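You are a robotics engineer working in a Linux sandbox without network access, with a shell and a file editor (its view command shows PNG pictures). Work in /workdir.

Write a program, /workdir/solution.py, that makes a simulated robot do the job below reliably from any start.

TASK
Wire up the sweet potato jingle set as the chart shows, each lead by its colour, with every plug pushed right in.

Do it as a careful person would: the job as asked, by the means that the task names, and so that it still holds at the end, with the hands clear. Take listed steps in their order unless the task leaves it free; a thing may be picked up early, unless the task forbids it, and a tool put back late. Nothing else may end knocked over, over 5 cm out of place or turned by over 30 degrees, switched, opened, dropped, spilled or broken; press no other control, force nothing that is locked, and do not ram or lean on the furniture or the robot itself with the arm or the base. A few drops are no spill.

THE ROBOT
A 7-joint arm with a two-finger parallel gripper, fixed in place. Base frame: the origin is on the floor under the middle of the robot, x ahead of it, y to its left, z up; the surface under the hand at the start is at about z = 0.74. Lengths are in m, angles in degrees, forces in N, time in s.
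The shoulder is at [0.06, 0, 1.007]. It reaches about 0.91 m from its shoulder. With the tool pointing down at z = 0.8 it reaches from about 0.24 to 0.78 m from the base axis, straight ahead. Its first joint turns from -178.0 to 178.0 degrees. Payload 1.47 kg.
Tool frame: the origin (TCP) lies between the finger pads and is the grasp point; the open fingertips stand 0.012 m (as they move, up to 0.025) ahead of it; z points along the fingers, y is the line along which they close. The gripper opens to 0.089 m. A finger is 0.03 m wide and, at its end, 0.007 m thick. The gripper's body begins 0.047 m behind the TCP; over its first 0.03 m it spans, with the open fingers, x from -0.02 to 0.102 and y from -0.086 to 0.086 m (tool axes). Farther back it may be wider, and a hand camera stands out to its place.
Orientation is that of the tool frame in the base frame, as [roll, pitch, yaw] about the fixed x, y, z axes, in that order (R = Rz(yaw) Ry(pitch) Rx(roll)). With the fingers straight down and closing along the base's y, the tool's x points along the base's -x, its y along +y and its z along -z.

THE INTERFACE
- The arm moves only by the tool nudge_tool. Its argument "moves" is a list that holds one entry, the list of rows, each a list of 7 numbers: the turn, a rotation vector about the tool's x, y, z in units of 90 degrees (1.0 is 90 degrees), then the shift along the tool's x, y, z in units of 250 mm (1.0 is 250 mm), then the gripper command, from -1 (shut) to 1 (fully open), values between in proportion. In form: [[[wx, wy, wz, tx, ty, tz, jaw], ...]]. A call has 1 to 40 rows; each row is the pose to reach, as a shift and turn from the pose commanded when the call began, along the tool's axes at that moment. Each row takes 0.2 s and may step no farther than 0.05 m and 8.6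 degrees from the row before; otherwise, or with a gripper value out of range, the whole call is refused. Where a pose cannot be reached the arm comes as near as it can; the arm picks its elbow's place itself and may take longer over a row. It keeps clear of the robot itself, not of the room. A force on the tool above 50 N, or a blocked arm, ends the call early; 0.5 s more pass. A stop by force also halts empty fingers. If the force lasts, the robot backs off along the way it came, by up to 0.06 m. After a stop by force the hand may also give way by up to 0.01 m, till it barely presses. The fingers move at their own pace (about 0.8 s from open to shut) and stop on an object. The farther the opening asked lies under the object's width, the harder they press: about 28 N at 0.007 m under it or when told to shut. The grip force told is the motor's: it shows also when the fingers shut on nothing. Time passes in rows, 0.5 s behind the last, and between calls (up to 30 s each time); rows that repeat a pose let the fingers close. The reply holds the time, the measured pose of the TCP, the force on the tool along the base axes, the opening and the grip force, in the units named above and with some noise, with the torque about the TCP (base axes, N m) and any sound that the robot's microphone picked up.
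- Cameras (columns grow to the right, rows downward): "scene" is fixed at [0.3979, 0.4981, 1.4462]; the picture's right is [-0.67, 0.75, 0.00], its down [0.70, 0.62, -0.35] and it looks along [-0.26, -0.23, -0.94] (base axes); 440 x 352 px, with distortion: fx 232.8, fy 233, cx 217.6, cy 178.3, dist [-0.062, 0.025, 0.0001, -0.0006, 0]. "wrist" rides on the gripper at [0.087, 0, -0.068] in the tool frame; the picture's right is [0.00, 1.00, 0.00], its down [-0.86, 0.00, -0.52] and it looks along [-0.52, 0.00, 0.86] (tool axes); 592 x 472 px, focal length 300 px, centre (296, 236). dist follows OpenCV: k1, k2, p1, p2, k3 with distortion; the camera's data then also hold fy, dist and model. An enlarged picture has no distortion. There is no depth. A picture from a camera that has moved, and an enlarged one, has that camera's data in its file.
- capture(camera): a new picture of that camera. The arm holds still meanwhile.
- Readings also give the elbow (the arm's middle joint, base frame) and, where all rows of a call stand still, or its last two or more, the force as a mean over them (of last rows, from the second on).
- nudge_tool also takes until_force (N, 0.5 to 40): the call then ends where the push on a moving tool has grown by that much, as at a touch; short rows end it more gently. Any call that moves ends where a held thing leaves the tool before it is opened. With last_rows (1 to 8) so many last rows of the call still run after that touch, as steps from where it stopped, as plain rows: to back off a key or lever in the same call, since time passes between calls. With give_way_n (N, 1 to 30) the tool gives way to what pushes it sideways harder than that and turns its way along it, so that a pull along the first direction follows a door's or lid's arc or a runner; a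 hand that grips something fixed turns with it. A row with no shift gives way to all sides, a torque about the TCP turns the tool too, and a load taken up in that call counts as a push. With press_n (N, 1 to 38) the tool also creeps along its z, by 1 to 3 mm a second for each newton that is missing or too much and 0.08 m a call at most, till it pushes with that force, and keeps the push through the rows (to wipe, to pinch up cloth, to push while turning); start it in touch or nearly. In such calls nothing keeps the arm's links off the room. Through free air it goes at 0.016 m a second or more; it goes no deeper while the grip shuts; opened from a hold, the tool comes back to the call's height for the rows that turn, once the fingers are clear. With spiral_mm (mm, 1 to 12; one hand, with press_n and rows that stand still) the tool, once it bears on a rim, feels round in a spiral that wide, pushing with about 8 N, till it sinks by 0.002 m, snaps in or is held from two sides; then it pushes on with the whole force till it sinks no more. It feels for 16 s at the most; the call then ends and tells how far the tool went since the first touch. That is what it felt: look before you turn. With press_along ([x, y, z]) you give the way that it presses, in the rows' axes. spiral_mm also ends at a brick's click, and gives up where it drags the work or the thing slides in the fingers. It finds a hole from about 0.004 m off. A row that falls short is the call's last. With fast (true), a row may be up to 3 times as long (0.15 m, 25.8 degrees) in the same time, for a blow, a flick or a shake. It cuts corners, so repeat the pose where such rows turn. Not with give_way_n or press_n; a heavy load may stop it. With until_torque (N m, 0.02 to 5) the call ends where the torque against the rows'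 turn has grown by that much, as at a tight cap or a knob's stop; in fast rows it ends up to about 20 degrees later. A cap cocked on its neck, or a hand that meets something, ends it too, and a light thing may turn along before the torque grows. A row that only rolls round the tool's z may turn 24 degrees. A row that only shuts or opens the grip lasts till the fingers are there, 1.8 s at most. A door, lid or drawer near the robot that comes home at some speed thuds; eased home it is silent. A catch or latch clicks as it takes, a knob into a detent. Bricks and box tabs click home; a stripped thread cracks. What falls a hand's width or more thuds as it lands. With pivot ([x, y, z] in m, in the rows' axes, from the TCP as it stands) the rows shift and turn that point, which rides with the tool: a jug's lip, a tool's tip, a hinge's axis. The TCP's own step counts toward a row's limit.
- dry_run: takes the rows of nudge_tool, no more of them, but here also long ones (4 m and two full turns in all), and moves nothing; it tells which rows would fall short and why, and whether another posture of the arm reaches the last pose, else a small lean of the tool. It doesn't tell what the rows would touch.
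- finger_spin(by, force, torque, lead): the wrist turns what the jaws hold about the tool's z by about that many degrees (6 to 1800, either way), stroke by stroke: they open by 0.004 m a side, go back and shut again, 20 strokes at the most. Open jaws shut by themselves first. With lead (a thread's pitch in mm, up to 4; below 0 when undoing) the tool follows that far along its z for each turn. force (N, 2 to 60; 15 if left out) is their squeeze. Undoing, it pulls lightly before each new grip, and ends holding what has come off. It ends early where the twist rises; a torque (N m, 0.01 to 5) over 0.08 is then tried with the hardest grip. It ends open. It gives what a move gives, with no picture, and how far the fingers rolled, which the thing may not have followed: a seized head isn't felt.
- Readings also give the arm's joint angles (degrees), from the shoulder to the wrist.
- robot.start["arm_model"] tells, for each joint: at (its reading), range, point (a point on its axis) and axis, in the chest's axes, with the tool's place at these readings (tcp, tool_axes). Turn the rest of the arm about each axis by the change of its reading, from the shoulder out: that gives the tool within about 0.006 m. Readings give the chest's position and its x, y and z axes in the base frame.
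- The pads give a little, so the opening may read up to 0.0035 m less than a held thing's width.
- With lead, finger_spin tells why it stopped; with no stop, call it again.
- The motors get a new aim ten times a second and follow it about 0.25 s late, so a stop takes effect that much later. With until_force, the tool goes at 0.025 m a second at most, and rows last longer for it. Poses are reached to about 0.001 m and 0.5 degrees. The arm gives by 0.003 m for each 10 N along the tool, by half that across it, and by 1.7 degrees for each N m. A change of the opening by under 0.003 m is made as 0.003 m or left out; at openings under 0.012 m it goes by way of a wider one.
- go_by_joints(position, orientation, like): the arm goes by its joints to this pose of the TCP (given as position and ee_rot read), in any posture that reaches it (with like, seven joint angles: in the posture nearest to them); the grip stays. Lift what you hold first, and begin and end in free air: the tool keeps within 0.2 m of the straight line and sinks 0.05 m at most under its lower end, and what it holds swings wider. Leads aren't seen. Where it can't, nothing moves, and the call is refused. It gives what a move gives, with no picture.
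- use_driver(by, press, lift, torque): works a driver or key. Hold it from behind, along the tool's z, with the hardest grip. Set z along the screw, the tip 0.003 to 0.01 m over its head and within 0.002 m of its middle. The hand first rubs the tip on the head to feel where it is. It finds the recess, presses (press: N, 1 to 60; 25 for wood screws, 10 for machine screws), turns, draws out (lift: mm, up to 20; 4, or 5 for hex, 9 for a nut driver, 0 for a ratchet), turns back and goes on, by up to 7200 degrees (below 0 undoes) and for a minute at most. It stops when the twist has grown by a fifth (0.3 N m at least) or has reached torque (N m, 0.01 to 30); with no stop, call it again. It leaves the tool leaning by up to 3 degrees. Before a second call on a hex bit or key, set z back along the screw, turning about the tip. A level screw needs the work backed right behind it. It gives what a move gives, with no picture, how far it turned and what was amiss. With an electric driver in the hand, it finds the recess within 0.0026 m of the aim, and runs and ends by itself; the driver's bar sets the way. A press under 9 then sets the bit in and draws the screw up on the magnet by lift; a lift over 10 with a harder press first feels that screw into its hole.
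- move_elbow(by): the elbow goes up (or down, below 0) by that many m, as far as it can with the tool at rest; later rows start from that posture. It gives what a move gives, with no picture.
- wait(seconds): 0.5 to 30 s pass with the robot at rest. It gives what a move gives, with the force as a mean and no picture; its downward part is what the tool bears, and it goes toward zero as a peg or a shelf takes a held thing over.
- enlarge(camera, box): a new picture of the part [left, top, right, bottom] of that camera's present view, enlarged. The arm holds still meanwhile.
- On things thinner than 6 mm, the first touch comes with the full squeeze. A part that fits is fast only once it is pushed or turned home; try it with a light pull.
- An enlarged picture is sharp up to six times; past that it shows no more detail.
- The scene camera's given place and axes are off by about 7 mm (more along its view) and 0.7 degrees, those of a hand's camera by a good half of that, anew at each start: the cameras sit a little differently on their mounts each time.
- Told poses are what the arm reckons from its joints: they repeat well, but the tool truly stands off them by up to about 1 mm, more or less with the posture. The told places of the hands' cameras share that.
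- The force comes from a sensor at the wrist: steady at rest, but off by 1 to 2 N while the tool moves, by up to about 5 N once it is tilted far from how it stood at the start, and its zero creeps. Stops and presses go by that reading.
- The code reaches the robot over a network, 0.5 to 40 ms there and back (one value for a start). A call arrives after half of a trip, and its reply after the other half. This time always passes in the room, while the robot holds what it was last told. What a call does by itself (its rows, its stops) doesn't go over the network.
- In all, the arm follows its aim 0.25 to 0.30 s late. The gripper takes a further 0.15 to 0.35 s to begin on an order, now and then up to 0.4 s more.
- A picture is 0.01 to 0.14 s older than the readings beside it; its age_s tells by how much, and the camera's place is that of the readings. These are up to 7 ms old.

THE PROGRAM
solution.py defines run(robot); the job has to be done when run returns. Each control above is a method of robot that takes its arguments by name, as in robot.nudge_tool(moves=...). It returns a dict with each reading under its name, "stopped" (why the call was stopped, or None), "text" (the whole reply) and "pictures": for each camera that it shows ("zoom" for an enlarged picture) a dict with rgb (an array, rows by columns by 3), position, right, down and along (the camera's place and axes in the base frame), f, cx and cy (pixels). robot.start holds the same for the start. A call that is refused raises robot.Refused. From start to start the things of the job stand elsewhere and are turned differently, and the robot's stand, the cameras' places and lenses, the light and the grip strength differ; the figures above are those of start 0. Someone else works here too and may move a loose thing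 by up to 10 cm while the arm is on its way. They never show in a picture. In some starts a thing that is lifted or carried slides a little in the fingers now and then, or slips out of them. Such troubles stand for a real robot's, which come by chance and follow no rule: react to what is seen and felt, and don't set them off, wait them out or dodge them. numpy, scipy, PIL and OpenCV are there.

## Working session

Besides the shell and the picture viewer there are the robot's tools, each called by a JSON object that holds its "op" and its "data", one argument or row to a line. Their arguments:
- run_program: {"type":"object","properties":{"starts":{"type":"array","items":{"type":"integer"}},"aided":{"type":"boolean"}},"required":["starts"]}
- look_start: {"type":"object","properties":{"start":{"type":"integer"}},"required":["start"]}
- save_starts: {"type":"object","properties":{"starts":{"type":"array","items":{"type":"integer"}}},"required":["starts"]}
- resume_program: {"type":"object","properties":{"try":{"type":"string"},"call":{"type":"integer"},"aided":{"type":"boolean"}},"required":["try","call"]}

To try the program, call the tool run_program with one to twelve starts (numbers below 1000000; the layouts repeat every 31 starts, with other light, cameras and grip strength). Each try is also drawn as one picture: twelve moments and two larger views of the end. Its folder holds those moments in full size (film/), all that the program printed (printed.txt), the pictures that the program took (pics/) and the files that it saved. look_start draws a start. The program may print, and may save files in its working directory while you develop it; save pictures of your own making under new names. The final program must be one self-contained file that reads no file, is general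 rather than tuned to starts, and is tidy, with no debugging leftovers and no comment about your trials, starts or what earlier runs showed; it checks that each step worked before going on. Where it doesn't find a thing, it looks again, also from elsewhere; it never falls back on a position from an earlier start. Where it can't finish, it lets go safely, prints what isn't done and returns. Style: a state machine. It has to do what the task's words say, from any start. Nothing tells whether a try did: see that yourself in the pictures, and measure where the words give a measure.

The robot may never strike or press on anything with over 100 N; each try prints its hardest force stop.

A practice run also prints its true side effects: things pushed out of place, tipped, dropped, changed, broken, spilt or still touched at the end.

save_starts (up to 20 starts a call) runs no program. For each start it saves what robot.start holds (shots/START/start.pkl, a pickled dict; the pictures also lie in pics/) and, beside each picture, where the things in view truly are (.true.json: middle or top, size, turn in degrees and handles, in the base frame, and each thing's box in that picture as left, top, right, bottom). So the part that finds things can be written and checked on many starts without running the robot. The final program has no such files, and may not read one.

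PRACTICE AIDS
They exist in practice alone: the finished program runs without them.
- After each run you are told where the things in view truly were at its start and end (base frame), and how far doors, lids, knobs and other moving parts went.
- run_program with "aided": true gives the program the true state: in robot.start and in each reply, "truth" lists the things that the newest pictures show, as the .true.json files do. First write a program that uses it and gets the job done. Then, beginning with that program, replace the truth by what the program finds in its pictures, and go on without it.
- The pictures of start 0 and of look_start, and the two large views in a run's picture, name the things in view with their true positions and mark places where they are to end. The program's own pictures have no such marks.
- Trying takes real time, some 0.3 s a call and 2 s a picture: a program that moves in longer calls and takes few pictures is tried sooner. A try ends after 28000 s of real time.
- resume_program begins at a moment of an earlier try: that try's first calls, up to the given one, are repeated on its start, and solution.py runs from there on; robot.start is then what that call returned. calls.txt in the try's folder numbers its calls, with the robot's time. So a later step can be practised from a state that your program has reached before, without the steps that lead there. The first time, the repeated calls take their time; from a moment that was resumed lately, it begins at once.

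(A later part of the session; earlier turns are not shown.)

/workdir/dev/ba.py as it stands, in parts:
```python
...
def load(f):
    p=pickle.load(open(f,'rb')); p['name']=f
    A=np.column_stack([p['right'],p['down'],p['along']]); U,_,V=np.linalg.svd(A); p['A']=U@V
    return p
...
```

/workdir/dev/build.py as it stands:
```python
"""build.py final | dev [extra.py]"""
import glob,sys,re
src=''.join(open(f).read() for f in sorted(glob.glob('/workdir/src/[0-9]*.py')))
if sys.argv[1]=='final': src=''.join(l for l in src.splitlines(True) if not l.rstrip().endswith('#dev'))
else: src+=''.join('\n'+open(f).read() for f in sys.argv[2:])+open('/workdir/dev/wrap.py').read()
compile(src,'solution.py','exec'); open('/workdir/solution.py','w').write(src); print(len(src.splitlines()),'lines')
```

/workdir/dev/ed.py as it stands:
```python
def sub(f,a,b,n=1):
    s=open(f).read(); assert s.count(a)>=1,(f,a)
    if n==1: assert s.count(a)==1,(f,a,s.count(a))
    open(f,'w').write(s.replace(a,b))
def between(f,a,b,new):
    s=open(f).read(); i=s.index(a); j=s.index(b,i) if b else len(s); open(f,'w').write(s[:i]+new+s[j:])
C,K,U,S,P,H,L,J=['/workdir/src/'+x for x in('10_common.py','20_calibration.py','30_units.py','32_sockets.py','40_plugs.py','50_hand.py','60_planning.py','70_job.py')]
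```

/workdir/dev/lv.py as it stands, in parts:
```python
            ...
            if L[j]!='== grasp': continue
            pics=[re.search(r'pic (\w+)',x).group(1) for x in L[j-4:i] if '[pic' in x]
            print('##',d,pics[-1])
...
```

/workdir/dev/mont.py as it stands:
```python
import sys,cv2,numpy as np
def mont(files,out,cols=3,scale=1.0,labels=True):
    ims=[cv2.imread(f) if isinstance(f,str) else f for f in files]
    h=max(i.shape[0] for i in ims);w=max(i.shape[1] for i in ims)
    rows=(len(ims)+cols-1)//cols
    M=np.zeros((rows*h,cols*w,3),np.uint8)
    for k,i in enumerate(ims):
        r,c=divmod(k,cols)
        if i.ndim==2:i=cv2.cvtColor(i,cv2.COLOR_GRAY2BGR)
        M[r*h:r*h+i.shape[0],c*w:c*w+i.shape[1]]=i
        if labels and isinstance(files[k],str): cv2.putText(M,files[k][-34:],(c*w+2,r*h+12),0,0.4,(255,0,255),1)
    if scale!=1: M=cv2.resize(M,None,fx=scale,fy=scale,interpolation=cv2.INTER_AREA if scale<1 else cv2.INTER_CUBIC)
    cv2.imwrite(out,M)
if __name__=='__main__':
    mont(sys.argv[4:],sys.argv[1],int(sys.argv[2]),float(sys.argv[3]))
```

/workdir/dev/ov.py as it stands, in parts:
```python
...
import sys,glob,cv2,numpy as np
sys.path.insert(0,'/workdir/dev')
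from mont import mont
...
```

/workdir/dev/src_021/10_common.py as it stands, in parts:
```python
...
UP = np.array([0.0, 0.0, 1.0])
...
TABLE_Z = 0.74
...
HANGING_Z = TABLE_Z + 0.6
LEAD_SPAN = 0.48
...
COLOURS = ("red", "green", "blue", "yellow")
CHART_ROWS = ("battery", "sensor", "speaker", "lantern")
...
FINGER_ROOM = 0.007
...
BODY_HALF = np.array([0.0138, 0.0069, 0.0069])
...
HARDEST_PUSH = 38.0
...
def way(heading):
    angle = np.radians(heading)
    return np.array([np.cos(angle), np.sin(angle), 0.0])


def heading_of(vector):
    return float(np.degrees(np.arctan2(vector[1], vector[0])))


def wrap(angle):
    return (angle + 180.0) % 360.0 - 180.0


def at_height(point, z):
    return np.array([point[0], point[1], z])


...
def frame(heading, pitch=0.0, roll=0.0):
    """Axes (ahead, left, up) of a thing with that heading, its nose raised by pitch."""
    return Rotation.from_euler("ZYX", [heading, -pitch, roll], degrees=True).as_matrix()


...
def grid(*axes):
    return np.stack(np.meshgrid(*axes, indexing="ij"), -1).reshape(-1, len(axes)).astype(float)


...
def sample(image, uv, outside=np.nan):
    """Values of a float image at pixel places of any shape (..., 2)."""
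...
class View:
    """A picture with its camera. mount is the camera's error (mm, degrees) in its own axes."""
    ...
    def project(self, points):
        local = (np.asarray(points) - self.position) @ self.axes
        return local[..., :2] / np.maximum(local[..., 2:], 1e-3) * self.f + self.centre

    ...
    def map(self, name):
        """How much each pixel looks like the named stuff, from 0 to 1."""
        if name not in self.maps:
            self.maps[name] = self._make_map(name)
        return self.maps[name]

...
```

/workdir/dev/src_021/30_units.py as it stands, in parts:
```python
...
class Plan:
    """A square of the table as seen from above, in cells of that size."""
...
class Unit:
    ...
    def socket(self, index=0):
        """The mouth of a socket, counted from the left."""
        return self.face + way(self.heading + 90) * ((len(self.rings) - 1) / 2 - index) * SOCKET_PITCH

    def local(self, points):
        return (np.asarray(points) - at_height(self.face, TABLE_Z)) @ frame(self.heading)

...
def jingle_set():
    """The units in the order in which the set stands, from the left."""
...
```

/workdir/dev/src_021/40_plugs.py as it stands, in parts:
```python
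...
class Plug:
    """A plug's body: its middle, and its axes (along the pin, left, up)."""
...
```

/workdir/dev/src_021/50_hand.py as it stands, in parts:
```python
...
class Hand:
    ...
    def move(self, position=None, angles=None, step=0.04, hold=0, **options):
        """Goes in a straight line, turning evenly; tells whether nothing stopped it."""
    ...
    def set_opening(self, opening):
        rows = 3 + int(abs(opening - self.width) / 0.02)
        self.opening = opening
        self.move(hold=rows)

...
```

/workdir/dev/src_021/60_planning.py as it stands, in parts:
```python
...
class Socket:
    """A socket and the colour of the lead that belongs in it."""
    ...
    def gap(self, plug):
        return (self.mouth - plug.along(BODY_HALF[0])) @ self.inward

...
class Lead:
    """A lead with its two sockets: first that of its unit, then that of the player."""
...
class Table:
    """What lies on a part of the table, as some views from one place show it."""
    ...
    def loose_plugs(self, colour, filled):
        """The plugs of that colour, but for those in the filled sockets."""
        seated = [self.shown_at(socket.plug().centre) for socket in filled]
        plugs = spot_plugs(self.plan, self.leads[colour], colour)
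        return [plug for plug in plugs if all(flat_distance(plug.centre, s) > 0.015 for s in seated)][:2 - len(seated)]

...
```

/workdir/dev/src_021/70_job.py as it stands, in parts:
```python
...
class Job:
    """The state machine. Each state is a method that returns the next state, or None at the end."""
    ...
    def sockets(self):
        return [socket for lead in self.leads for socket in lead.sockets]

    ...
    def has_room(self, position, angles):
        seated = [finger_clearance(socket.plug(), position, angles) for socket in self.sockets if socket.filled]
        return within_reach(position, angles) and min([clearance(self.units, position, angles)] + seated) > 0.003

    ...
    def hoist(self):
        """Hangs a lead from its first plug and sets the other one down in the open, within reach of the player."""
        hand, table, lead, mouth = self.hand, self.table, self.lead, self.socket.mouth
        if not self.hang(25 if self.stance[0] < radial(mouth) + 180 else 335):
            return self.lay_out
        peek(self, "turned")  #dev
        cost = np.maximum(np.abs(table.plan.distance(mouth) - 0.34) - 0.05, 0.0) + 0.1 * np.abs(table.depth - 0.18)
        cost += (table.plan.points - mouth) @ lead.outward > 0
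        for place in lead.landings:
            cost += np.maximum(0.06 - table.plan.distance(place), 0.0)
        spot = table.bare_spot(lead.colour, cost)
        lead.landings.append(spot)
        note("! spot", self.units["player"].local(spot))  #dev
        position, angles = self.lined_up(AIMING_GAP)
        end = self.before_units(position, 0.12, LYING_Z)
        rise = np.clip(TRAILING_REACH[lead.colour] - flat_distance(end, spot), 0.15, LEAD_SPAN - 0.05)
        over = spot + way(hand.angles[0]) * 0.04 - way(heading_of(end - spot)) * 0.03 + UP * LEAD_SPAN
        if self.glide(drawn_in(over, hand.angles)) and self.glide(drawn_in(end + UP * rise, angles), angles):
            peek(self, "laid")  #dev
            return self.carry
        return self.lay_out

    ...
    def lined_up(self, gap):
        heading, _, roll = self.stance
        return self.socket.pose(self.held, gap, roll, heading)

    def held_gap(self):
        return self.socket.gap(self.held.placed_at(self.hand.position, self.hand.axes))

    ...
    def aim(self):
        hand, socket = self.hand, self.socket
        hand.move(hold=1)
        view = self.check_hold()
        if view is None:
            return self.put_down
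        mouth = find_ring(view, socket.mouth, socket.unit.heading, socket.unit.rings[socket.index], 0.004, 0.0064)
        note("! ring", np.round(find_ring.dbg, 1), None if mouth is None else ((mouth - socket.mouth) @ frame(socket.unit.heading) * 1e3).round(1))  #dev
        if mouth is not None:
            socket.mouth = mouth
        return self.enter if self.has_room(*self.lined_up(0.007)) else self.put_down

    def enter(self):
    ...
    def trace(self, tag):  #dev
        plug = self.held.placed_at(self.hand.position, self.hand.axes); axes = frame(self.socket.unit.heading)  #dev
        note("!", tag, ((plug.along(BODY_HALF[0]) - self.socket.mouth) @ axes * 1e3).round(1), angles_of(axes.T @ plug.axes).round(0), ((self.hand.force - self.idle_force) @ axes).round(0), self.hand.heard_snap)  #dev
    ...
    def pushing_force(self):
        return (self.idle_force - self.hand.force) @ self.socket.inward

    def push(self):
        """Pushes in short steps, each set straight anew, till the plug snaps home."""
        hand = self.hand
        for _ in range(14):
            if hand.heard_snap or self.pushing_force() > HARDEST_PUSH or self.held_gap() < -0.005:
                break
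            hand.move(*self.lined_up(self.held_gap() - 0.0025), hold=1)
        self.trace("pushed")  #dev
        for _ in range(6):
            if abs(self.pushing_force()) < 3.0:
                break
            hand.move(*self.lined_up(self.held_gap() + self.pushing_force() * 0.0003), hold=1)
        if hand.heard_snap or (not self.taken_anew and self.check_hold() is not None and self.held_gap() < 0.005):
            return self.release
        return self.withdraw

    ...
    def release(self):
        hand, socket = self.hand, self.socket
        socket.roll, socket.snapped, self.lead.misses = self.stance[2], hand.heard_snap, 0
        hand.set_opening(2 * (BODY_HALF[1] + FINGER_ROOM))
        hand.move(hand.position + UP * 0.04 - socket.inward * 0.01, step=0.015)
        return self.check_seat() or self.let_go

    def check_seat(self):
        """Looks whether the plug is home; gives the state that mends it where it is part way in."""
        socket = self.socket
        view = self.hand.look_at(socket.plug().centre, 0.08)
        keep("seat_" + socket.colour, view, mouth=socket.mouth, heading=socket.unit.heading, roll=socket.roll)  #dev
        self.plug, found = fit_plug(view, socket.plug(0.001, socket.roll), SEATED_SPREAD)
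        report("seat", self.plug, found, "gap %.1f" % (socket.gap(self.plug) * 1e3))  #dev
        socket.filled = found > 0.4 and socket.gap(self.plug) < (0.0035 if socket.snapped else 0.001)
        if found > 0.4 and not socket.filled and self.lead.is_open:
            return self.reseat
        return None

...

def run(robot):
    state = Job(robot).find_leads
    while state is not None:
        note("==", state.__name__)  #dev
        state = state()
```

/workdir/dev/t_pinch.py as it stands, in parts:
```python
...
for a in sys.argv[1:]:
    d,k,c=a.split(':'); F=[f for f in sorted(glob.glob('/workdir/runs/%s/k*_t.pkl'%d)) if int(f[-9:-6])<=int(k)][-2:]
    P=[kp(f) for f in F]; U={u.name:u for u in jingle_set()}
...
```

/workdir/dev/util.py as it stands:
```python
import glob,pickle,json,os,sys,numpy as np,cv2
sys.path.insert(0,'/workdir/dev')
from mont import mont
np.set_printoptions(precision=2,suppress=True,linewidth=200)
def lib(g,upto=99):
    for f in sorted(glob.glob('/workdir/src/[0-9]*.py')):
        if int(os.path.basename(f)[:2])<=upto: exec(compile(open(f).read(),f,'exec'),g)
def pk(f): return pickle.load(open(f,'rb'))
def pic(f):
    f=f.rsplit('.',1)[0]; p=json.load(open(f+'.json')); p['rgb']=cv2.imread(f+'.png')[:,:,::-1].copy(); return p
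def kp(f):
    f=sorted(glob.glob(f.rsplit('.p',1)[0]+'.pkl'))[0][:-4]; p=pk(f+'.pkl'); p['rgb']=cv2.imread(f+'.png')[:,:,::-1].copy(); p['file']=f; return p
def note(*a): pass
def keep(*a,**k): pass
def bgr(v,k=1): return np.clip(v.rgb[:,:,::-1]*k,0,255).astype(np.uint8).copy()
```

View /tmp/m.png

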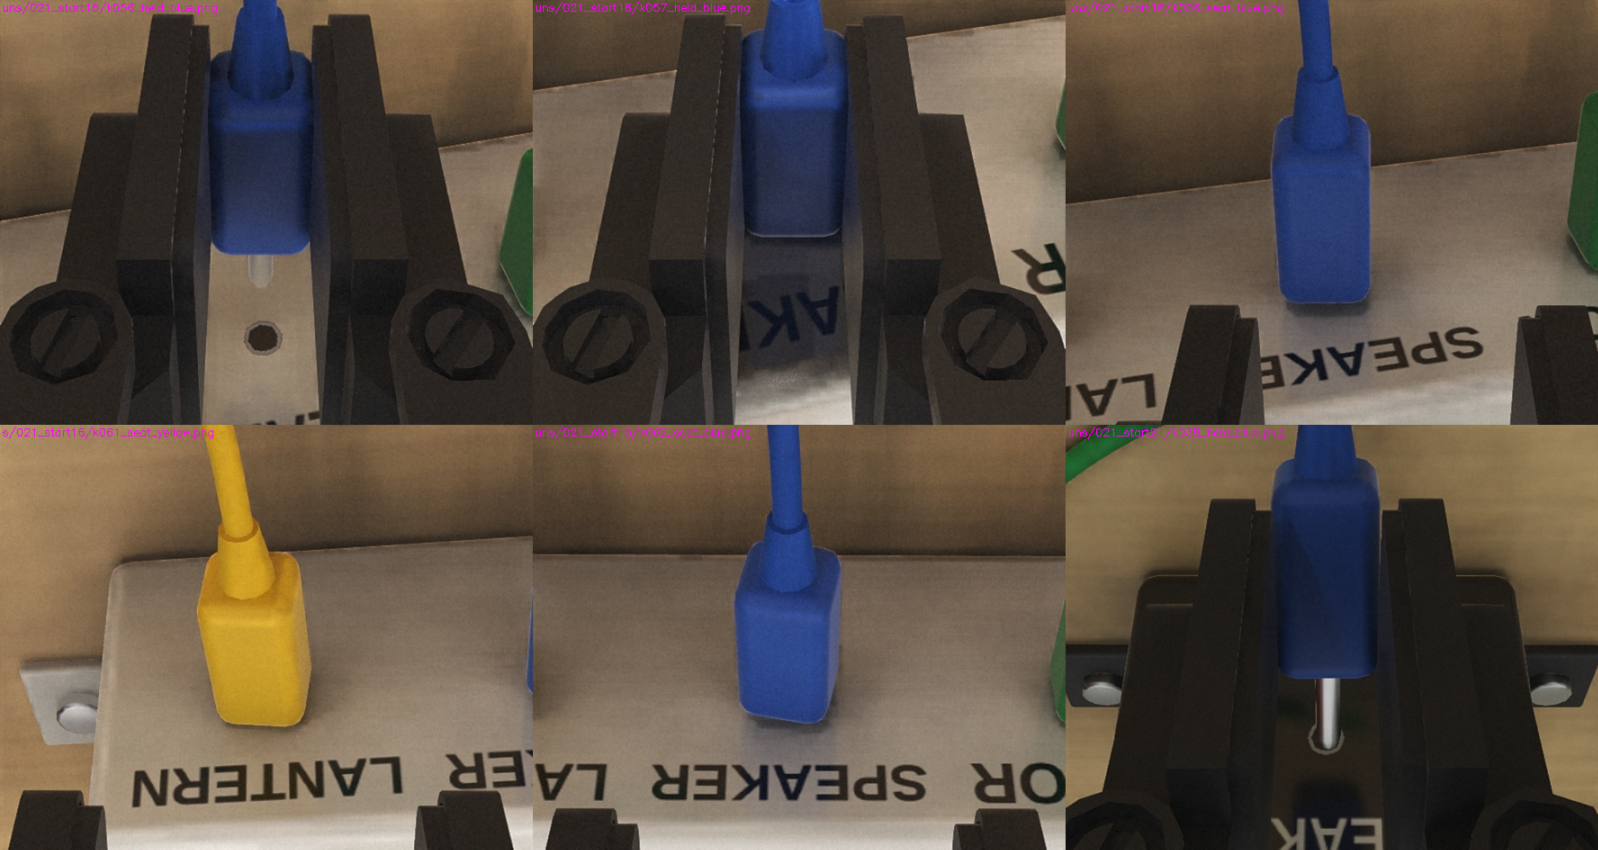

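```bash
cd /workdir && cat > dev/pushes.py <<'E'
import sys,re
for d in sys.argv[1:]:
    L=open(d+'/log.txt').read().split('\n')
    for i,l in enumerate(L):
        if l=='== push':
            h=[x for x in L[max(0,i-12):i] if x.startswith('> held')]
            sp=any(x.startswith('! spiral') for x in L[i-2:i])
            F=[]
            for x in L[i+1:]:
                if x.startswith('! pushed'): break
                F.append(tuple(int(v) for v in re.search(r' F (\S+) (\S+) (\S+)',x).groups()))
            if F and (max(-f[0] for f in F)>24 or len(F)>8):
                hh=h[0].split() if h else []
                print(d[5:],hh[2] if h else '', re.search(r' a \S+ (\S+)',h[0]).group(1) if h else '',(re.search('err.*',h[0]) or [''])[0] if h else '','S' if sp else '',' '.join('%d/%d/%d'%(-f[0],f[1],f[2]) for f in F),x[-5:])
E
python3 dev/pushes.py runs/020_* runs/021_*; grep -ac '== push' runs/02[01]_*/log.txt | awk -F: '{s+=$2} END{print s}'
```

```text
020_start38 blue 7.7 err -2.5 -0.2 1.2 h-0.2 tilt100 S 6/0/1 12/0/5 17/1/8 21/2/10 24/2/12 25/3/10  True
020_start40 blue 0.1 err -1.7 0.3 1.0 h0.1 tilt90  5/0/4 4/1/4 7/1/6 13/2/8 16/3/11 19/3/12 24/4/12 25/5/13 26/4/13  True
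020_start40 blue -0.2 err 0.1 0.6 -0.4 h-0.3 tilt94  3/0/-4 6/-1/-3 4/-1/-6 7/-1/-5 9/-1/-7 13/-1/-6 18/-1/-5 21/0/-5 23/-1/-5 20/0/-7  True
020_start40 red 5.6 err -5.8 1.5 -5.1 h167.3 tilt91  5/-1/1 7/0/-1 10/-1/-1 12/-1/-4 15/0/-6 17/1/-8 22/0/-9 23/0/-12 24/1/-12 22/1/-13 23/1/-12 0/0/0 5/0/1 7/0/0 False
020_start45 green 4.3 err 0.4 0.1 0.1 h0.2 tilt95  5/-1/3 10/-3/5 8/-2/4 12/-3/6 17/-5/9 20/-6/10 24/-7/11 25/-8/11 28/-9/12 31/-9/12 26/-8/8  True
020_start45 blue -0.1 err 1.1 0.0 0.6 h-0.0 tilt92  3/0/-3 6/0/-1 4/0/-3 8/0/-3 11/0/-3 15/0/-2 18/0/-1 22/0/0 22/1/0 22/0/-1  True
021_start16 green 0.2   4/1/0 7/0/0 10/0/2 14/0/3 19/-1/5 19/-1/4 24/-2/6 29/-2/7 30/-3/7  True
021_start16 blue 0.1   6/-2/3 10/-2/5 8/-2/4 12/-3/6 17/-3/9 20/-4/9 24/-4/11 27/-4/11 31/-4/12 34/-5/11 36/-5/11 37/-3/9 37/-3/6 34/-3/3 False
021_start17 red -0.1  S 17/-4/13 20/-4/14 23/-4/12 26/-4/11 28/-4/9 30/-3/6 33/-4/4 34/-3/1 33/-3/-2 28/-3/-7  True
021_start19 green -0.1   3/2/-3 4/2/-4 6/2/-4 9/3/-3 13/2/-3 15/1/-3 20/1/-2 21/1/-3 23/1/-3 24/2/-3  True
021_start21 blue 8.9  S 7/0/4 12/1/6 20/2/10 21/2/9 24/3/10 26/3/9 28/3/8 31/3/8 33/4/7 34/4/5 34/3/2 32/3/-2 34/3/-1 34/3/0 False
021_start21 blue -0.1   3/-1/-4 8/0/-3 5/-1/-5 9/0/-5 14/0/-4 19/0/-3 21/0/-3 24/0/-3 28/1/-2 25/1/-3  True
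021_start23 green 4.3   5/-1/3 10/-2/5 6/-1/4 11/-2/4 16/-3/8 19/-4/9 24/-6/11 25/-5/11 30/-6/13 31/-6/13  True
021_start24 green -0.2   2/1/-4 7/-1/-3 5/-1/-6 8/-1/-6 12/-3/-4 14/-3/-5 17/-3/-5 20/-4/-5 17/-3/-8  True
021_start28 green -0.2   3/0/-1 7/-1/-1 6/0/-2 9/-1/-2 13/-3/0 16/-4/0 17/-3/0 19/-4/1 20/-4/0  True
021_start49 blue 0.2   4/-1/-4 7/-1/-5 7/-1/-7 9/1/-9 11/1/-10 13/0/-11 11/1/-13 15/-1/-10 20/-2/-7 23/-2/-5 21/-3/-6  True
021_start8 green -0.3   4/-1/0 6/-1/-1 5/-1/-1 8/-1/0 12/-1/1 16/-2/2 17/-2/1 19/-2/2 21/-3/2  True
021_start8 green 0.1   2/1/-1 7/1/0 6/1/-2 9/1/-1 13/2/0 17/2/2 21/2/3 23/3/2 28/1/5 28/2/3 29/2/3  True
021_start8 blue 0.1   4/0/0 7/0/0 6/0/-1 9/1/0 12/2/0 15/2/-1 19/3/1 23/3/2 26/4/2 30/4/4 26/4/2  True
179
```

```bash
cd /workdir && cat dev/ov.py; cat > dev/land.py <<'E'
"""overview after each hoist, with the chosen spot"""
import sys,re
sys.path.insert(0,'/workdir/dev')
from util import *
lib(globals(),60)
ims=[]; bad='-b' in sys.argv
for d in [a for a in sys.argv[1:] if a[0]!='-']:
    L=open(d+'/log.txt').read().split('\n')
    for i,l in enumerate(L):
        if not l.startswith('! spot'): continue
        spot=np.array([float(x) for x in re.search(r'\[(.*)\]',l).group(1).split()])
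        col=[x for x in L[:i] if x.startswith('> ')][-1].split()[2]
        js=[j for j in range(i,len(L)) if re.search(r'pic k\d+_t\]',L[j])][:2]
        if not js: continue
        ps=[kp(d+'/'+re.search(r'pic (\w+)',L[j]).group(1)+'.pkl') for j in js]
        nxt=[x[3:] for x in L[js[0]:] if x.startswith('== ')]
        nxt=nxt[:nxt.index('choose')]; ok='release' in nxt and 'unplug' not in nxt
        units={u.name:u for u in jingle_set()}
        for k,(f,h) in ps[0]['units'].items(): units[k].face,units[k].heading=f,h
        pl=units['player']; views=[View(p,p['mount'],p['gain']) for p in ps]
        T=Table(views,Plan(pl.face-way(pl.heading)*.17,.48,.0015),units)
        P=[p for p in T.loose_plugs(col,[]) if pl.local(p.centre)[0]<-.04]
        if P: loc=pl.local(P[0].centre); print(d[5:],col[0],'spot %.2f %.2f'%tuple(spot[:2]),'err %.3f %.3f'%((loc-spot)[0],(loc-spot)[1]*(1 if col in('red','green') else -1)),'h%.0f'%wrap(P[0].heading-pl.heading),'' if ok else 'BAD')
        if bad and ok: continue
        g=grid(np.arange(.02,-.36,-.0015),np.arange(.42,-.42,-.0015),[0.007]).reshape(254,-1,3)@frame(pl.heading).T+at_height(pl.face,TABLE_Z)
        im=np.nanmean([sample(v.rgb,v.project(g)) for v in views],0); im=np.clip(np.nan_to_num(im),0,255).astype(np.uint8)[:,:,::-1].copy()
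        cv2.circle(im,(int((.42-spot[1])/.0015),int((.02-spot[0])/.0015)),6,(255,0,255),2); cv2.putText(im,d[-7:]+' '+col,(5,245),0,.6,(255,0,255),2); ims.append(im)
mont(ims,'/tmp/m.png',3,1.0)
E
python3 dev/land.py -b runs/021_* 2>/dev/null | sort -k2,2 -s; python3 -c "
import pickle,glob
s=pickle.load(open(glob.glob('shots/*/start.pkl')[0],'rb')); print([j['range'] for j in s['arm_model']['joints']] if 'joints' in s['arm_model'] else s['arm_model'])"
```

```text
"""ov.py out cols scale run:index,index ... : stitched overviews"""
import sys,glob,cv2,numpy as np
sys.path.insert(0,'/workdir/dev')
from mont import mont
ims=[]
for a in sys.argv[4:]:
    d,ix=a.split(':'); F=sorted(glob.glob('/workdir/runs/%s/k*_t.png'%d)); P=list(zip(F[::2],F[1::2]))
    if ix=='all': S=P
    else: S=[[p for p in P if int(p[1].split('/k')[-1][:3])<=int(i[1:])][-1] if i[0]=='k' else P[int(i)] for i in ix.split(',')]
    for l,r in S:
        im=np.hstack([cv2.imread(l)[:,:548],cv2.imread(r)[:,44:]])[60:].copy(); cv2.putText(im,d[4:]+' '+r.split('/')[-1][:4],(5,400),0,1.1,(255,0,255),2); ims.append(im)
mont(ims,sys.argv[1],int(sys.argv[2]),float(sys.argv[3]))
021_start16 b spot -0.19 0.02 err 0.001 0.054 h85 
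021_start17 b spot -0.18 0.08 err -0.017 0.064 h95 
021_start19 b spot -0.18 0.02 err 0.030 0.013 h85 
021_start21 b spot -0.18 0.08 err 0.063 0.313 h-45 
021_start21 b spot -0.18 0.02 err 0.002 0.051 h85 
021_start22 b spot -0.18 0.08 err -0.002 0.072 h85 
021_start23 b spot -0.18 0.02 err 0.037 0.039 h65 
021_start24 b spot -0.18 0.02 err 0.005 0.060 h65 
021_start26 b spot -0.18 0.08 err 0.006 0.072 h65 
021_start28 b spot -0.18 0.08 err -0.001 0.080 h75 
021_start49 b spot -0.14 0.15 err -0.010 0.093 h-125 BAD
021_start49 b spot -0.22 -0.04 err 0.032 -0.004 h105 BAD
021_start49 b spot -0.10 0.12 err -0.064 0.086 h105 
021_start61 b spot -0.11 0.16 err -0.040 0.098 h-165 BAD
021_start61 b spot -0.19 0.12 err 0.004 0.051 h95 BAD
021_start61 b spot -0.16 0.04 err 0.009 0.002 h-165 
021_start8 b spot -0.12 0.14 err -0.032 0.081 h-115 BAD
021_start8 b spot -0.22 -0.04 err 0.036 -0.004 h105 
021_start16 g spot -0.18 -0.08 err -0.006 0.068 h-85 
021_start17 g spot -0.18 -0.02 err 0.017 0.068 h-55 
021_start19 g spot -0.18 -0.08 err -0.007 0.065 h-85 
021_start21 g spot -0.18 -0.02 err -0.038 0.025 h-15 
021_start22 g spot -0.19 -0.01 err 0.000 0.047 h-75 
021_start23 g spot -0.18 -0.10 err -0.029 0.065 h-95 
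021_start24 g spot -0.18 -0.06 err -0.003 0.056 h-95 BAD
021_start24 g spot -0.12 -0.08 err -0.049 0.059 h-85 
021_start26 g spot -0.18 -0.02 err -0.018 0.058 h-85 
021_start28 g spot -0.19 -0.01 err 0.005 0.048 h-75 
021_start49 g spot -0.18 -0.08 err -0.026 0.085 h-85 BAD
021_start49 g spot -0.21 -0.04 err 0.005 0.054 h-85 BAD
021_start49 g spot -0.14 -0.05 err -0.043 0.051 h-95 BAD
021_start49 g spot -0.11 -0.17 err -0.043 0.097 h-95 
021_start61 g spot -0.11 -0.08 err -0.061 0.066 h-85 
021_start8 g spot -0.18 -0.11 err 0.013 0.089 h-85 
021_start16 r spot -0.18 0.12 err -0.028 -0.036 h-85 
021_start17 r spot -0.18 0.12 err -0.024 -0.022 h-85 
021_start19 r spot -0.18 0.02 err -0.018 0.037 h-95 
021_start21 r spot -0.18 0.12 err -0.025 -0.017 h-85 
021_start22 r spot -0.18 -0.00 err -0.030 0.053 h-95 
021_start23 r spot -0.18 0.12 err -0.017 -0.040 h-75 
021_start24 r spot -0.18 0.12 err -0.020 -0.048 h-75 
021_start26 r spot -0.19 0.13 err -0.014 -0.048 h-75 
021_start28 r spot -0.18 0.12 err -0.020 -0.037 h-85 
021_start49 r spot -0.18 0.02 err -0.029 0.039 h-85 
021_start61 r spot -0.20 0.12 err -0.017 -0.032 h-85 
021_start8 r spot -0.18 0.00 err -0.018 0.046 h-95 
021_start16 y spot -0.18 -0.02 err -0.013 0.040 h85 
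021_start17 y spot -0.18 -0.00 err -0.024 0.007 h55 
021_start19 y spot -0.21 -0.02 err 0.007 0.039 h85 
021_start21 y spot -0.18 -0.12 err -0.027 0.005 h95 
021_start22 y spot -0.18 -0.12 err -0.025 -0.004 h95 
021_start23 y spot -0.18 -0.12 err -0.029 0.005 h95 
021_start24 y spot -0.18 -0.12 err -0.016 0.010 h85 
021_start26 y spot -0.18 -0.12 err -0.018 0.009 h85 
021_start28 y spot -0.18 -0.00 err -0.003 0.046 h95 
021_start49 y spot -0.18 -0.12 err -0.014 0.010 h85 
021_start61 y spot -0.16 -0.09 err -0.041 0.001 h85 
021_start8 y spot -0.18 -0.03 err -0.014 0.018 h85 
{'at': [60.28, -39.58, -26.36, 135.52, -16.67, 81.43, -137.98], 'range': [[-175.0, 175.0], [-116.0, 118.0], [-175.0, 175.0], [-3.0, 181.0], [-175.0, 175.0], [-95.0, 178.0], [-175.0, 175.0]], 'point': [[0.06, 0.0, 0.0], [0.06, 0.0, 0.0], [-0.0325, -0.1621, 0.2258], [0.0057, -0.1422, 0.2558], [0.2807, 0.0751, 0.2779], [0.2807, 0.0751, 0.2779], [0.3372, 0.1258, 0.1808]], 'axis': [[0.0, 0.0, 1.0], [-0.8685, 0.4957, 0.0], [-0.3159, -0.5533, 0.7707], [-0.6085, 0.7414, 0.2829], [0.7354, 0.6608, -0.1499], [-0.6684, 0.7438, -0.0007], [-0.0002, -0.0011, -1.0]], 'slides': [False, False, False, False, False, False, False], 'tcp': [0.3371, 0.1256, 0.031], 'tool_axes': [[-1.0, 0.0012, 0.0002], [0.0012, 1.0, -0.0011], [-0.0002, -0.0011, -1.0]]}
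```

View /tmp/m.png

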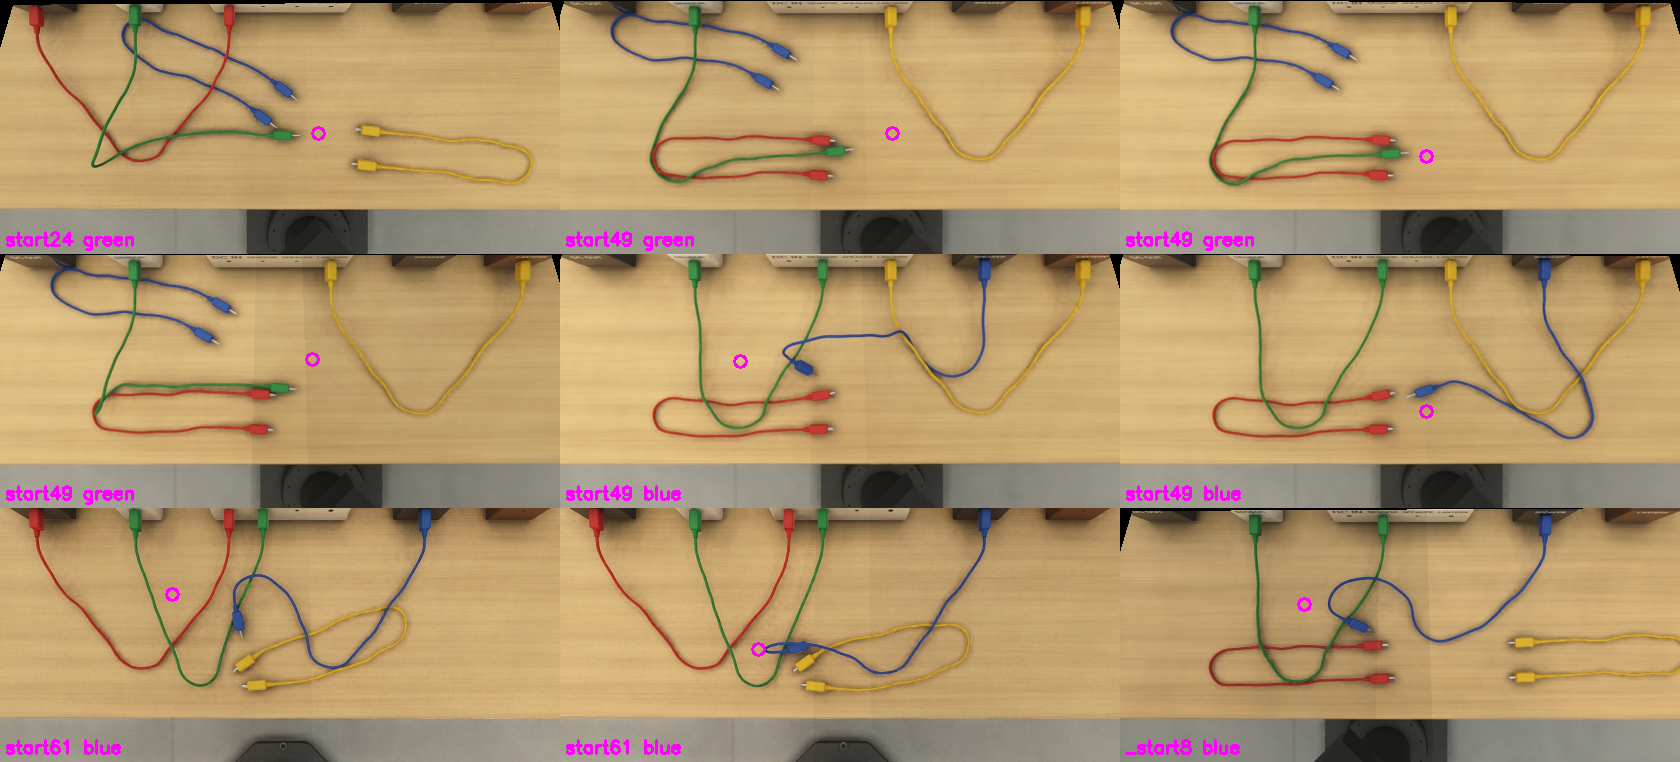

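```bash
cd /workdir && python3 - <<'E'
import sys; sys.path.insert(0,'dev')
from ed import *
sub(J,'''        over = spot + way(hand.angles[0]) * 0.04 - way(heading_of(end - spot)) * 0.03 + UP * LEAD_SPAN
''','''        over = at_height(spot + way(hand.angles[0]) * 0.04 - way(heading_of(end - spot)) * 0.05, HANGING_Z - 0.03)
''')
sub(J,'''        return self.enter if self.has_room(*self.lined_up(0.007)) else self.put_down
''','''        heading, lean, roll = self.stance
        for self.stance in [(heading, lean, roll + more) for more in (0, 5, -5, 10, -10)]:
            if self.has_room(*self.lined_up(0.007)):
                return self.enter
        return self.put_down
''')
between(J,'''        """Pushes in short steps''','''        self.trace("pushed")''','''        """Pushes in short steps till the plug snaps home, giving way to what presses it aside."""
        hand = self.hand
        for _ in range(16):
            if hand.heard_snap or self.pushing_force() > HARDEST_PUSH or self.held_gap() < -0.005:
                break
            aside = hand.force - self.idle_force + self.socket.inward * self.pushing_force()
            self.held.centre -= (aside - np.clip(aside, -2.0, 2.0)) @ hand.axes * 0.0001
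            hand.move(*self.lined_up(self.held_gap() - 0.0025), hold=1)
''')
sub(J,'''        socket.roll, socket.snapped, self.lead.misses = self.stance[2], hand.heard_snap, 0
        hand.set_opening(2 * (BODY_HALF[1] + FINGER_ROOM))
''','''        hand.set_opening(2 * (BODY_HALF[1] + FINGER_ROOM))
        socket.roll, socket.snapped, self.lead.misses = self.stance[2], hand.heard_snap, 0
''')
sub(J,'''socket.filled = found > 0.4 and socket.gap(self.plug) < (0.0035 if socket.snapped else 0.001)''','''socket.filled = socket.snapped and found > 0.4 and socket.gap(self.plug) < 0.0035''')
E
cat > dev/resume_aim.py <<'E'
"""resume_aim.py run:held_pic ... : builds a solution that resumes at those aims"""
import sys,re,subprocess
sys.path.insert(0,'/workdir/dev')
from util import *
cases=[]
for a in sys.argv[1:]:
    d,k=a.split(':'); d='/workdir/runs/'+d; L=open(d+'/log.txt').read().split('\n')
    i=[i for i,l in enumerate(L) if 'pic '+k in l][0]; p=kp(d+'/'+k+'*.pkl')
    call=L[i-1].split(); st=[l for l in L[:i] if l.startswith('stance')][-1]
    units=pk(sorted(glob.glob(d+'/k*_t.pkl'))[0])['units']
    cases.append(dict(pos=[float(x) for x in call[2:5]],unit=st.split()[1],stance=eval(st.split(None,2)[2]),colour=p['file'].split('_')[-1],held=[x.tolist() for x in p['held']],mouth=p['mouth'].tolist(),mount=p['mount'].tolist(),gain=np.array(p['gain']).tolist(),units={k:(f.tolist(),float(h)) for k,(f,h) in units.items()}))
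    print(a,'call',call[0], [l for l in open(d+'/calls.txt') if l.split()[0].rstrip(':.')==call[0][1:]])
open('/tmp/extra.py','w').write('CASES=%r\n'%cases+'''
def run(robot):
    job=Job(robot); hand=job.hand; c=min(CASES,key=lambda c:np.linalg.norm(hand.position-c['pos']))
    hand.mount,hand.gain,hand.opening=np.array(c['mount']),np.array(c['gain']),0.0
    job.units={u.name:u for u in jingle_set()}
    for k,(f,h) in c['units'].items(): job.units[k].face,job.units[k].heading=np.array(f),h
    job.leads=[Lead(colour,[Socket(job.units[name],0,colour),Socket(job.units['player'],i,colour)]) for i,(name,colour) in enumerate(zip(CHART_ROWS,COLOURS))]
    job.lead=job.leads[COLOURS.index(c['colour'])]; job.socket=job.lead.sockets[c['unit']=='player']; job.socket.mouth=np.array(c['mouth'])
    job.stance=c['stance']; job.held=Plug(c['colour'],*map(np.array,c['held']))
    state=job.aim
    while state.__name__ not in('let_go','put_down'):
        note('==',state.__name__); state=state()
''')
subprocess.run('python3 /workdir/dev/build.py dev /tmp/extra.py',shell=True)
E
grep -a -B8 '! spiral' runs/021_start17/log.txt | grep -a pic; grep -a 'held green' -B1 runs/021_start23/log.txt | cut -c1-100; head -5 runs/021_start17/calls.txt | cut -c1-150
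```

```text
   [pic k014_held_red]
   [pic k020_held_red]
   [pic k044_held_green]
   [pic k050_held_yellow]
   [pic k056_held_yellow]
   [pic k038_held_green]
> held green [0.2838 0.5751 0.7742] a 45 4.3 -0 q1.32 ch [-0.5  4.5  1.   0.9  0.4] 
--
   [pic k044_held_green]
> held green [0.4141 0.4475 0.7734] a 45 0.1 -0 q2.09 ch [ 0.5 -0.   1.   0.9  0.4] 
1 0.0 s capture
2 0.8 s nudge_tool
3 6.0 s nudge_tool
4 6.0 s capture
5 6.0 s capture
```

```bash
cd /workdir && python3 dev/ev.py -a runs/021_start17 | head -8; python3 dev/resume_aim.py 021_start16:k056 021_start17:k014 021_start17:k020 021_start21:k038 021_start23:k038
```

```text
## runs/021_start17
k011 red top.97 0/0 batt hov1.00 h1.85:1.2 ring[0.8 0.] T-8.5/-1N S-4.3/-0N P-0.3/-10N* seat.96:0.9
k017 red top1.00 0/0 play hov1.00 h2.21:0.8 ring[-0.5 0.9] T-8./-1N S-4.4/-12N P3./-28N* seat1.00:1.3
k023 blue top1.00 0/0 spea hov1.00 h1.74:0.5 ring[-0.1 0.3] T-9.6/0N P-0.3/-9N* seat1.00:0.6
k029 blue top1.00 0/0 play hov.92 h1.67:0.8 ring[-0.2 -0.3] T-9.6/2N P-0.4/-16N* seat1.00:0.7
k035 green top1.00 0/62 sens hov1.00 h1.97:0.8 ring[0.5 -0.] T-9.8/1N P-1.6/-9N* seat1.00:1.6
k041 green top1.00 0/0 play hov1.00 h2.20:0.5 ring[-0.2 0.1] T-12.6/-0N S-5.5/-0N P-0.5/-15N* seat1.00:1.2
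k047 yellow top1.00 0/0 lant hov1.00 h1.48:1.2 ringNone T-8.2/-1N S-2.8/-1N P-0.3/-12N* seat1.00:0.5
1605 lines
021_start16:k056 call #321 ['321 764.1 s nudge_tool\n']
021_start17:k014 call #62 ['62 162.1 s nudge_tool\n']
021_start17:k020 call #95 ['95 238.3 s nudge_tool\n']
021_start21:k038 call #199 ['199 522.5 s nudge_tool\n']
021_start23:k038 call #199 ['199 559.6 s nudge_tool\n']
```

{"op": "resume_program", "data": {
  "try": "021_start17",
  "call": 95
}}

```text
start 17: the program ran to its end; ended at 264 s after 15 calls; force stops 0; side effects: none; picture: runs/022_start17/film.png
truly, at the start (base frame, m): red lead middle [0.254, 0.52, 0.743]; red plug middle [0.294, 0.381, 0.747], turned -154.0 degrees; red plug middle [0.341, 0.403, 0.747], turned -154.0 degrees; green lead middle [0.65, 0.274, 0.743]; green plug middle [0.519, 0.308, 0.747], turned 81.0 degrees; green plug middle [0.527, 0.36, 0.747], turned 81.0 degrees; blue lead middle [0.185, 0.629, 0.744]; yellow lead middle [0.476, 0.334, 0.743]; yellow plug middle [0.394, 0.42, 0.747], turned 66.0 degrees; yellow plug middle [0.415, 0.467, 0.747], turned 66.0 degrees
truly, at the end (base frame, m): red lead middle [0.249, 0.546, 0.753]; red plug middle [0.434, 0.536, 0.774], turned -45.0 degrees; green lead middle [0.65, 0.274, 0.743]; green plug middle [0.519, 0.308, 0.747], turned 81.0 degrees; green plug middle [0.527, 0.36, 0.747], turned 81.0 degrees; blue lead middle [0.187, 0.634, 0.743]; blue plug middle [0.309, 0.553, 0.747], turned -126.0 degrees; blue plug middle [0.329, 0.598, 0.747], turned -112.0 degrees; yellow lead middle [0.476, 0.334, 0.743]; yellow plug middle [0.394, 0.42, 0.747], turned 66.0 degrees; yellow plug middle [0.415, 0.467, 0.747], turned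 66.0 degrees; wiring chart middle [0.589, 0.749, 0.873], turned -53.0 degrees
```

{"op": "resume_program", "data": {
  "try": "021_start16",
  "call": 321
}}

```text
start 16: the program ran to its end; ended at 782 s after 18 calls; force stops 0; side effects: none; picture: runs/023_start16/film.png
truly, at the start (base frame, m): red lead middle [0.084, 0.368, 0.742]; red plug middle [0.202, 0.285, 0.747], turned -115.0 degrees; red plug middle [0.224, 0.332, 0.747], turned -115.0 degrees; green lead middle [0.489, 0.286, 0.743]; green plug middle [0.346, 0.318, 0.747], turned 67.0 degrees; green plug middle [0.366, 0.366, 0.747], turned 67.0 degrees; blue lead middle [0.117, 0.604, 0.743]; blue plug middle [0.217, 0.496, 0.747], turned -127.0 degrees; blue plug middle [0.248, 0.537, 0.747], turned -127.0 degrees; yellow lead middle [0.408, 0.198, 0.743]; yellow plug middle [0.264, 0.215, 0.747], turned 73.0 degrees; yellow plug middle [0.28, 0.264, 0.747], turned 73.0 degrees
truly, at the end (base frame, m): red lead middle [0.143, 0.509, 0.753]; red plug middle [0.328, 0.5, 0.774], turned -45.0 degrees; red plug middle [0.135, 0.693, 0.774], turned -44.0 degrees; green lead middle [0.197, 0.44, 0.771]; green plug middle [0.235, 0.596, 0.774], turned -45.0 degrees; green plug middle [0.363, 0.468, 0.774], turned -86.0 degrees; blue lead middle [0.373, 0.266, 0.752]; blue plug middle [0.397, 0.434, 0.774], turned -45.0 degrees; yellow lead middle [0.44, 0.213, 0.753]; yellow plug middle [0.43, 0.398, 0.774], turned -45.0 degrees; wiring chart middle [0.598, 0.569, 0.873], turned -34.0 degrees
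```

{"op": "resume_program", "data": {
  "try": "021_start21",
  "call": 199,
  "aided": true
}}

```text
start 21: the program ran to its end; ended at 556 s after 23 calls; force stops 0; side effects: jg blue lead a is still touched; picture: runs/024_start21/film.png
truly, at the start (base frame, m): red lead middle [0.138, 0.613, 0.743]; red plug middle [0.208, 0.487, 0.747], turned -161.0 degrees; green lead middle [0.58, 0.382, 0.765]; green plug middle [0.44, 0.399, 0.747], turned 69.0 degrees; green plug middle [0.459, 0.447, 0.747], turned 69.0 degrees; blue lead middle [0.284, 0.64, 0.743]; blue plug middle [0.333, 0.502, 0.747], turned -150.0 degrees; blue plug middle [0.378, 0.528, 0.747], turned -150.0 degrees; yellow lead middle [0.5, 0.253, 0.743]; yellow plug middle [0.358, 0.278, 0.747], turned 70.0 degrees; yellow plug middle [0.376, 0.327, 0.747], turned 70.0 degrees
truly, at the end (base frame, m): red lead middle [0.211, 0.583, 0.755]; green lead middle [0.58, 0.382, 0.765]; green plug middle [0.44, 0.399, 0.747], turned 69.0 degrees; green plug middle [0.459, 0.447, 0.747], turned 69.0 degrees; blue lead middle [0.454, 0.279, 0.761]; blue plug middle [0.577, 0.359, 0.772], turned -45.0 degrees; blue plug middle [0.32, 0.404, 0.747], turned -147.0 degrees; yellow lead middle [0.514, 0.28, 0.759]; yellow plug middle [0.5, 0.469, 0.773], turned 135.0 degrees; yellow plug middle [0.693, 0.276, 0.774], turned -45.0 degrees; wiring chart middle [0.664, 0.634, 0.873], turned -43.0 degrees
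```

{"op": "resume_program", "data": {
  "try": "021_start23",
  "call": 199
}}

```text
start 23: the program ran to its end; ended at 576 s after 17 calls; force stops 0; side effects: none; picture: runs/025_start23/film.png
truly, at the start (base frame, m): red lead middle [0.077, 0.497, 0.743]; red plug middle [0.205, 0.429, 0.747], turned -108.0 degrees; red plug middle [0.221, 0.478, 0.747], turned -108.0 degrees; green lead middle [0.647, 0.209, 0.743]; green plug middle [0.522, 0.287, 0.747], turned 48.0 degrees; green plug middle [0.557, 0.325, 0.747], turned 48.0 degrees; blue lead middle [0.245, 0.621, 0.743]; blue plug middle [0.294, 0.493, 0.747], turned -165.0 degrees; blue plug middle [0.344, 0.507, 0.747], turned -165.0 degrees; yellow lead middle [0.576, 0.131, 0.743]; yellow plug middle [0.436, 0.167, 0.747], turned 65.0 degrees; yellow plug middle [0.458, 0.214, 0.747], turned 65.0 degrees
truly, at the end (base frame, m): red lead middle [0.214, 0.509, 0.753]; red plug middle [0.399, 0.5, 0.774], turned -45.0 degrees; red plug middle [0.205, 0.692, 0.774], turned -44.0 degrees; green lead middle [0.225, 0.45, 0.764]; green plug middle [0.306, 0.596, 0.773], turned -45.0 degrees; blue lead middle [0.245, 0.621, 0.743]; blue plug middle [0.294, 0.493, 0.747], turned -165.0 degrees; blue plug middle [0.344, 0.507, 0.747], turned -165.0 degrees; yellow lead middle [0.514, 0.21, 0.763]; yellow plug middle [0.5, 0.398, 0.773], turned 135.0 degrees; yellow plug middle [0.693, 0.206, 0.774], turned -45.0 degrees; wiring chart middle [0.722, 0.574, 0.873], turned -48.0 degrees
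```

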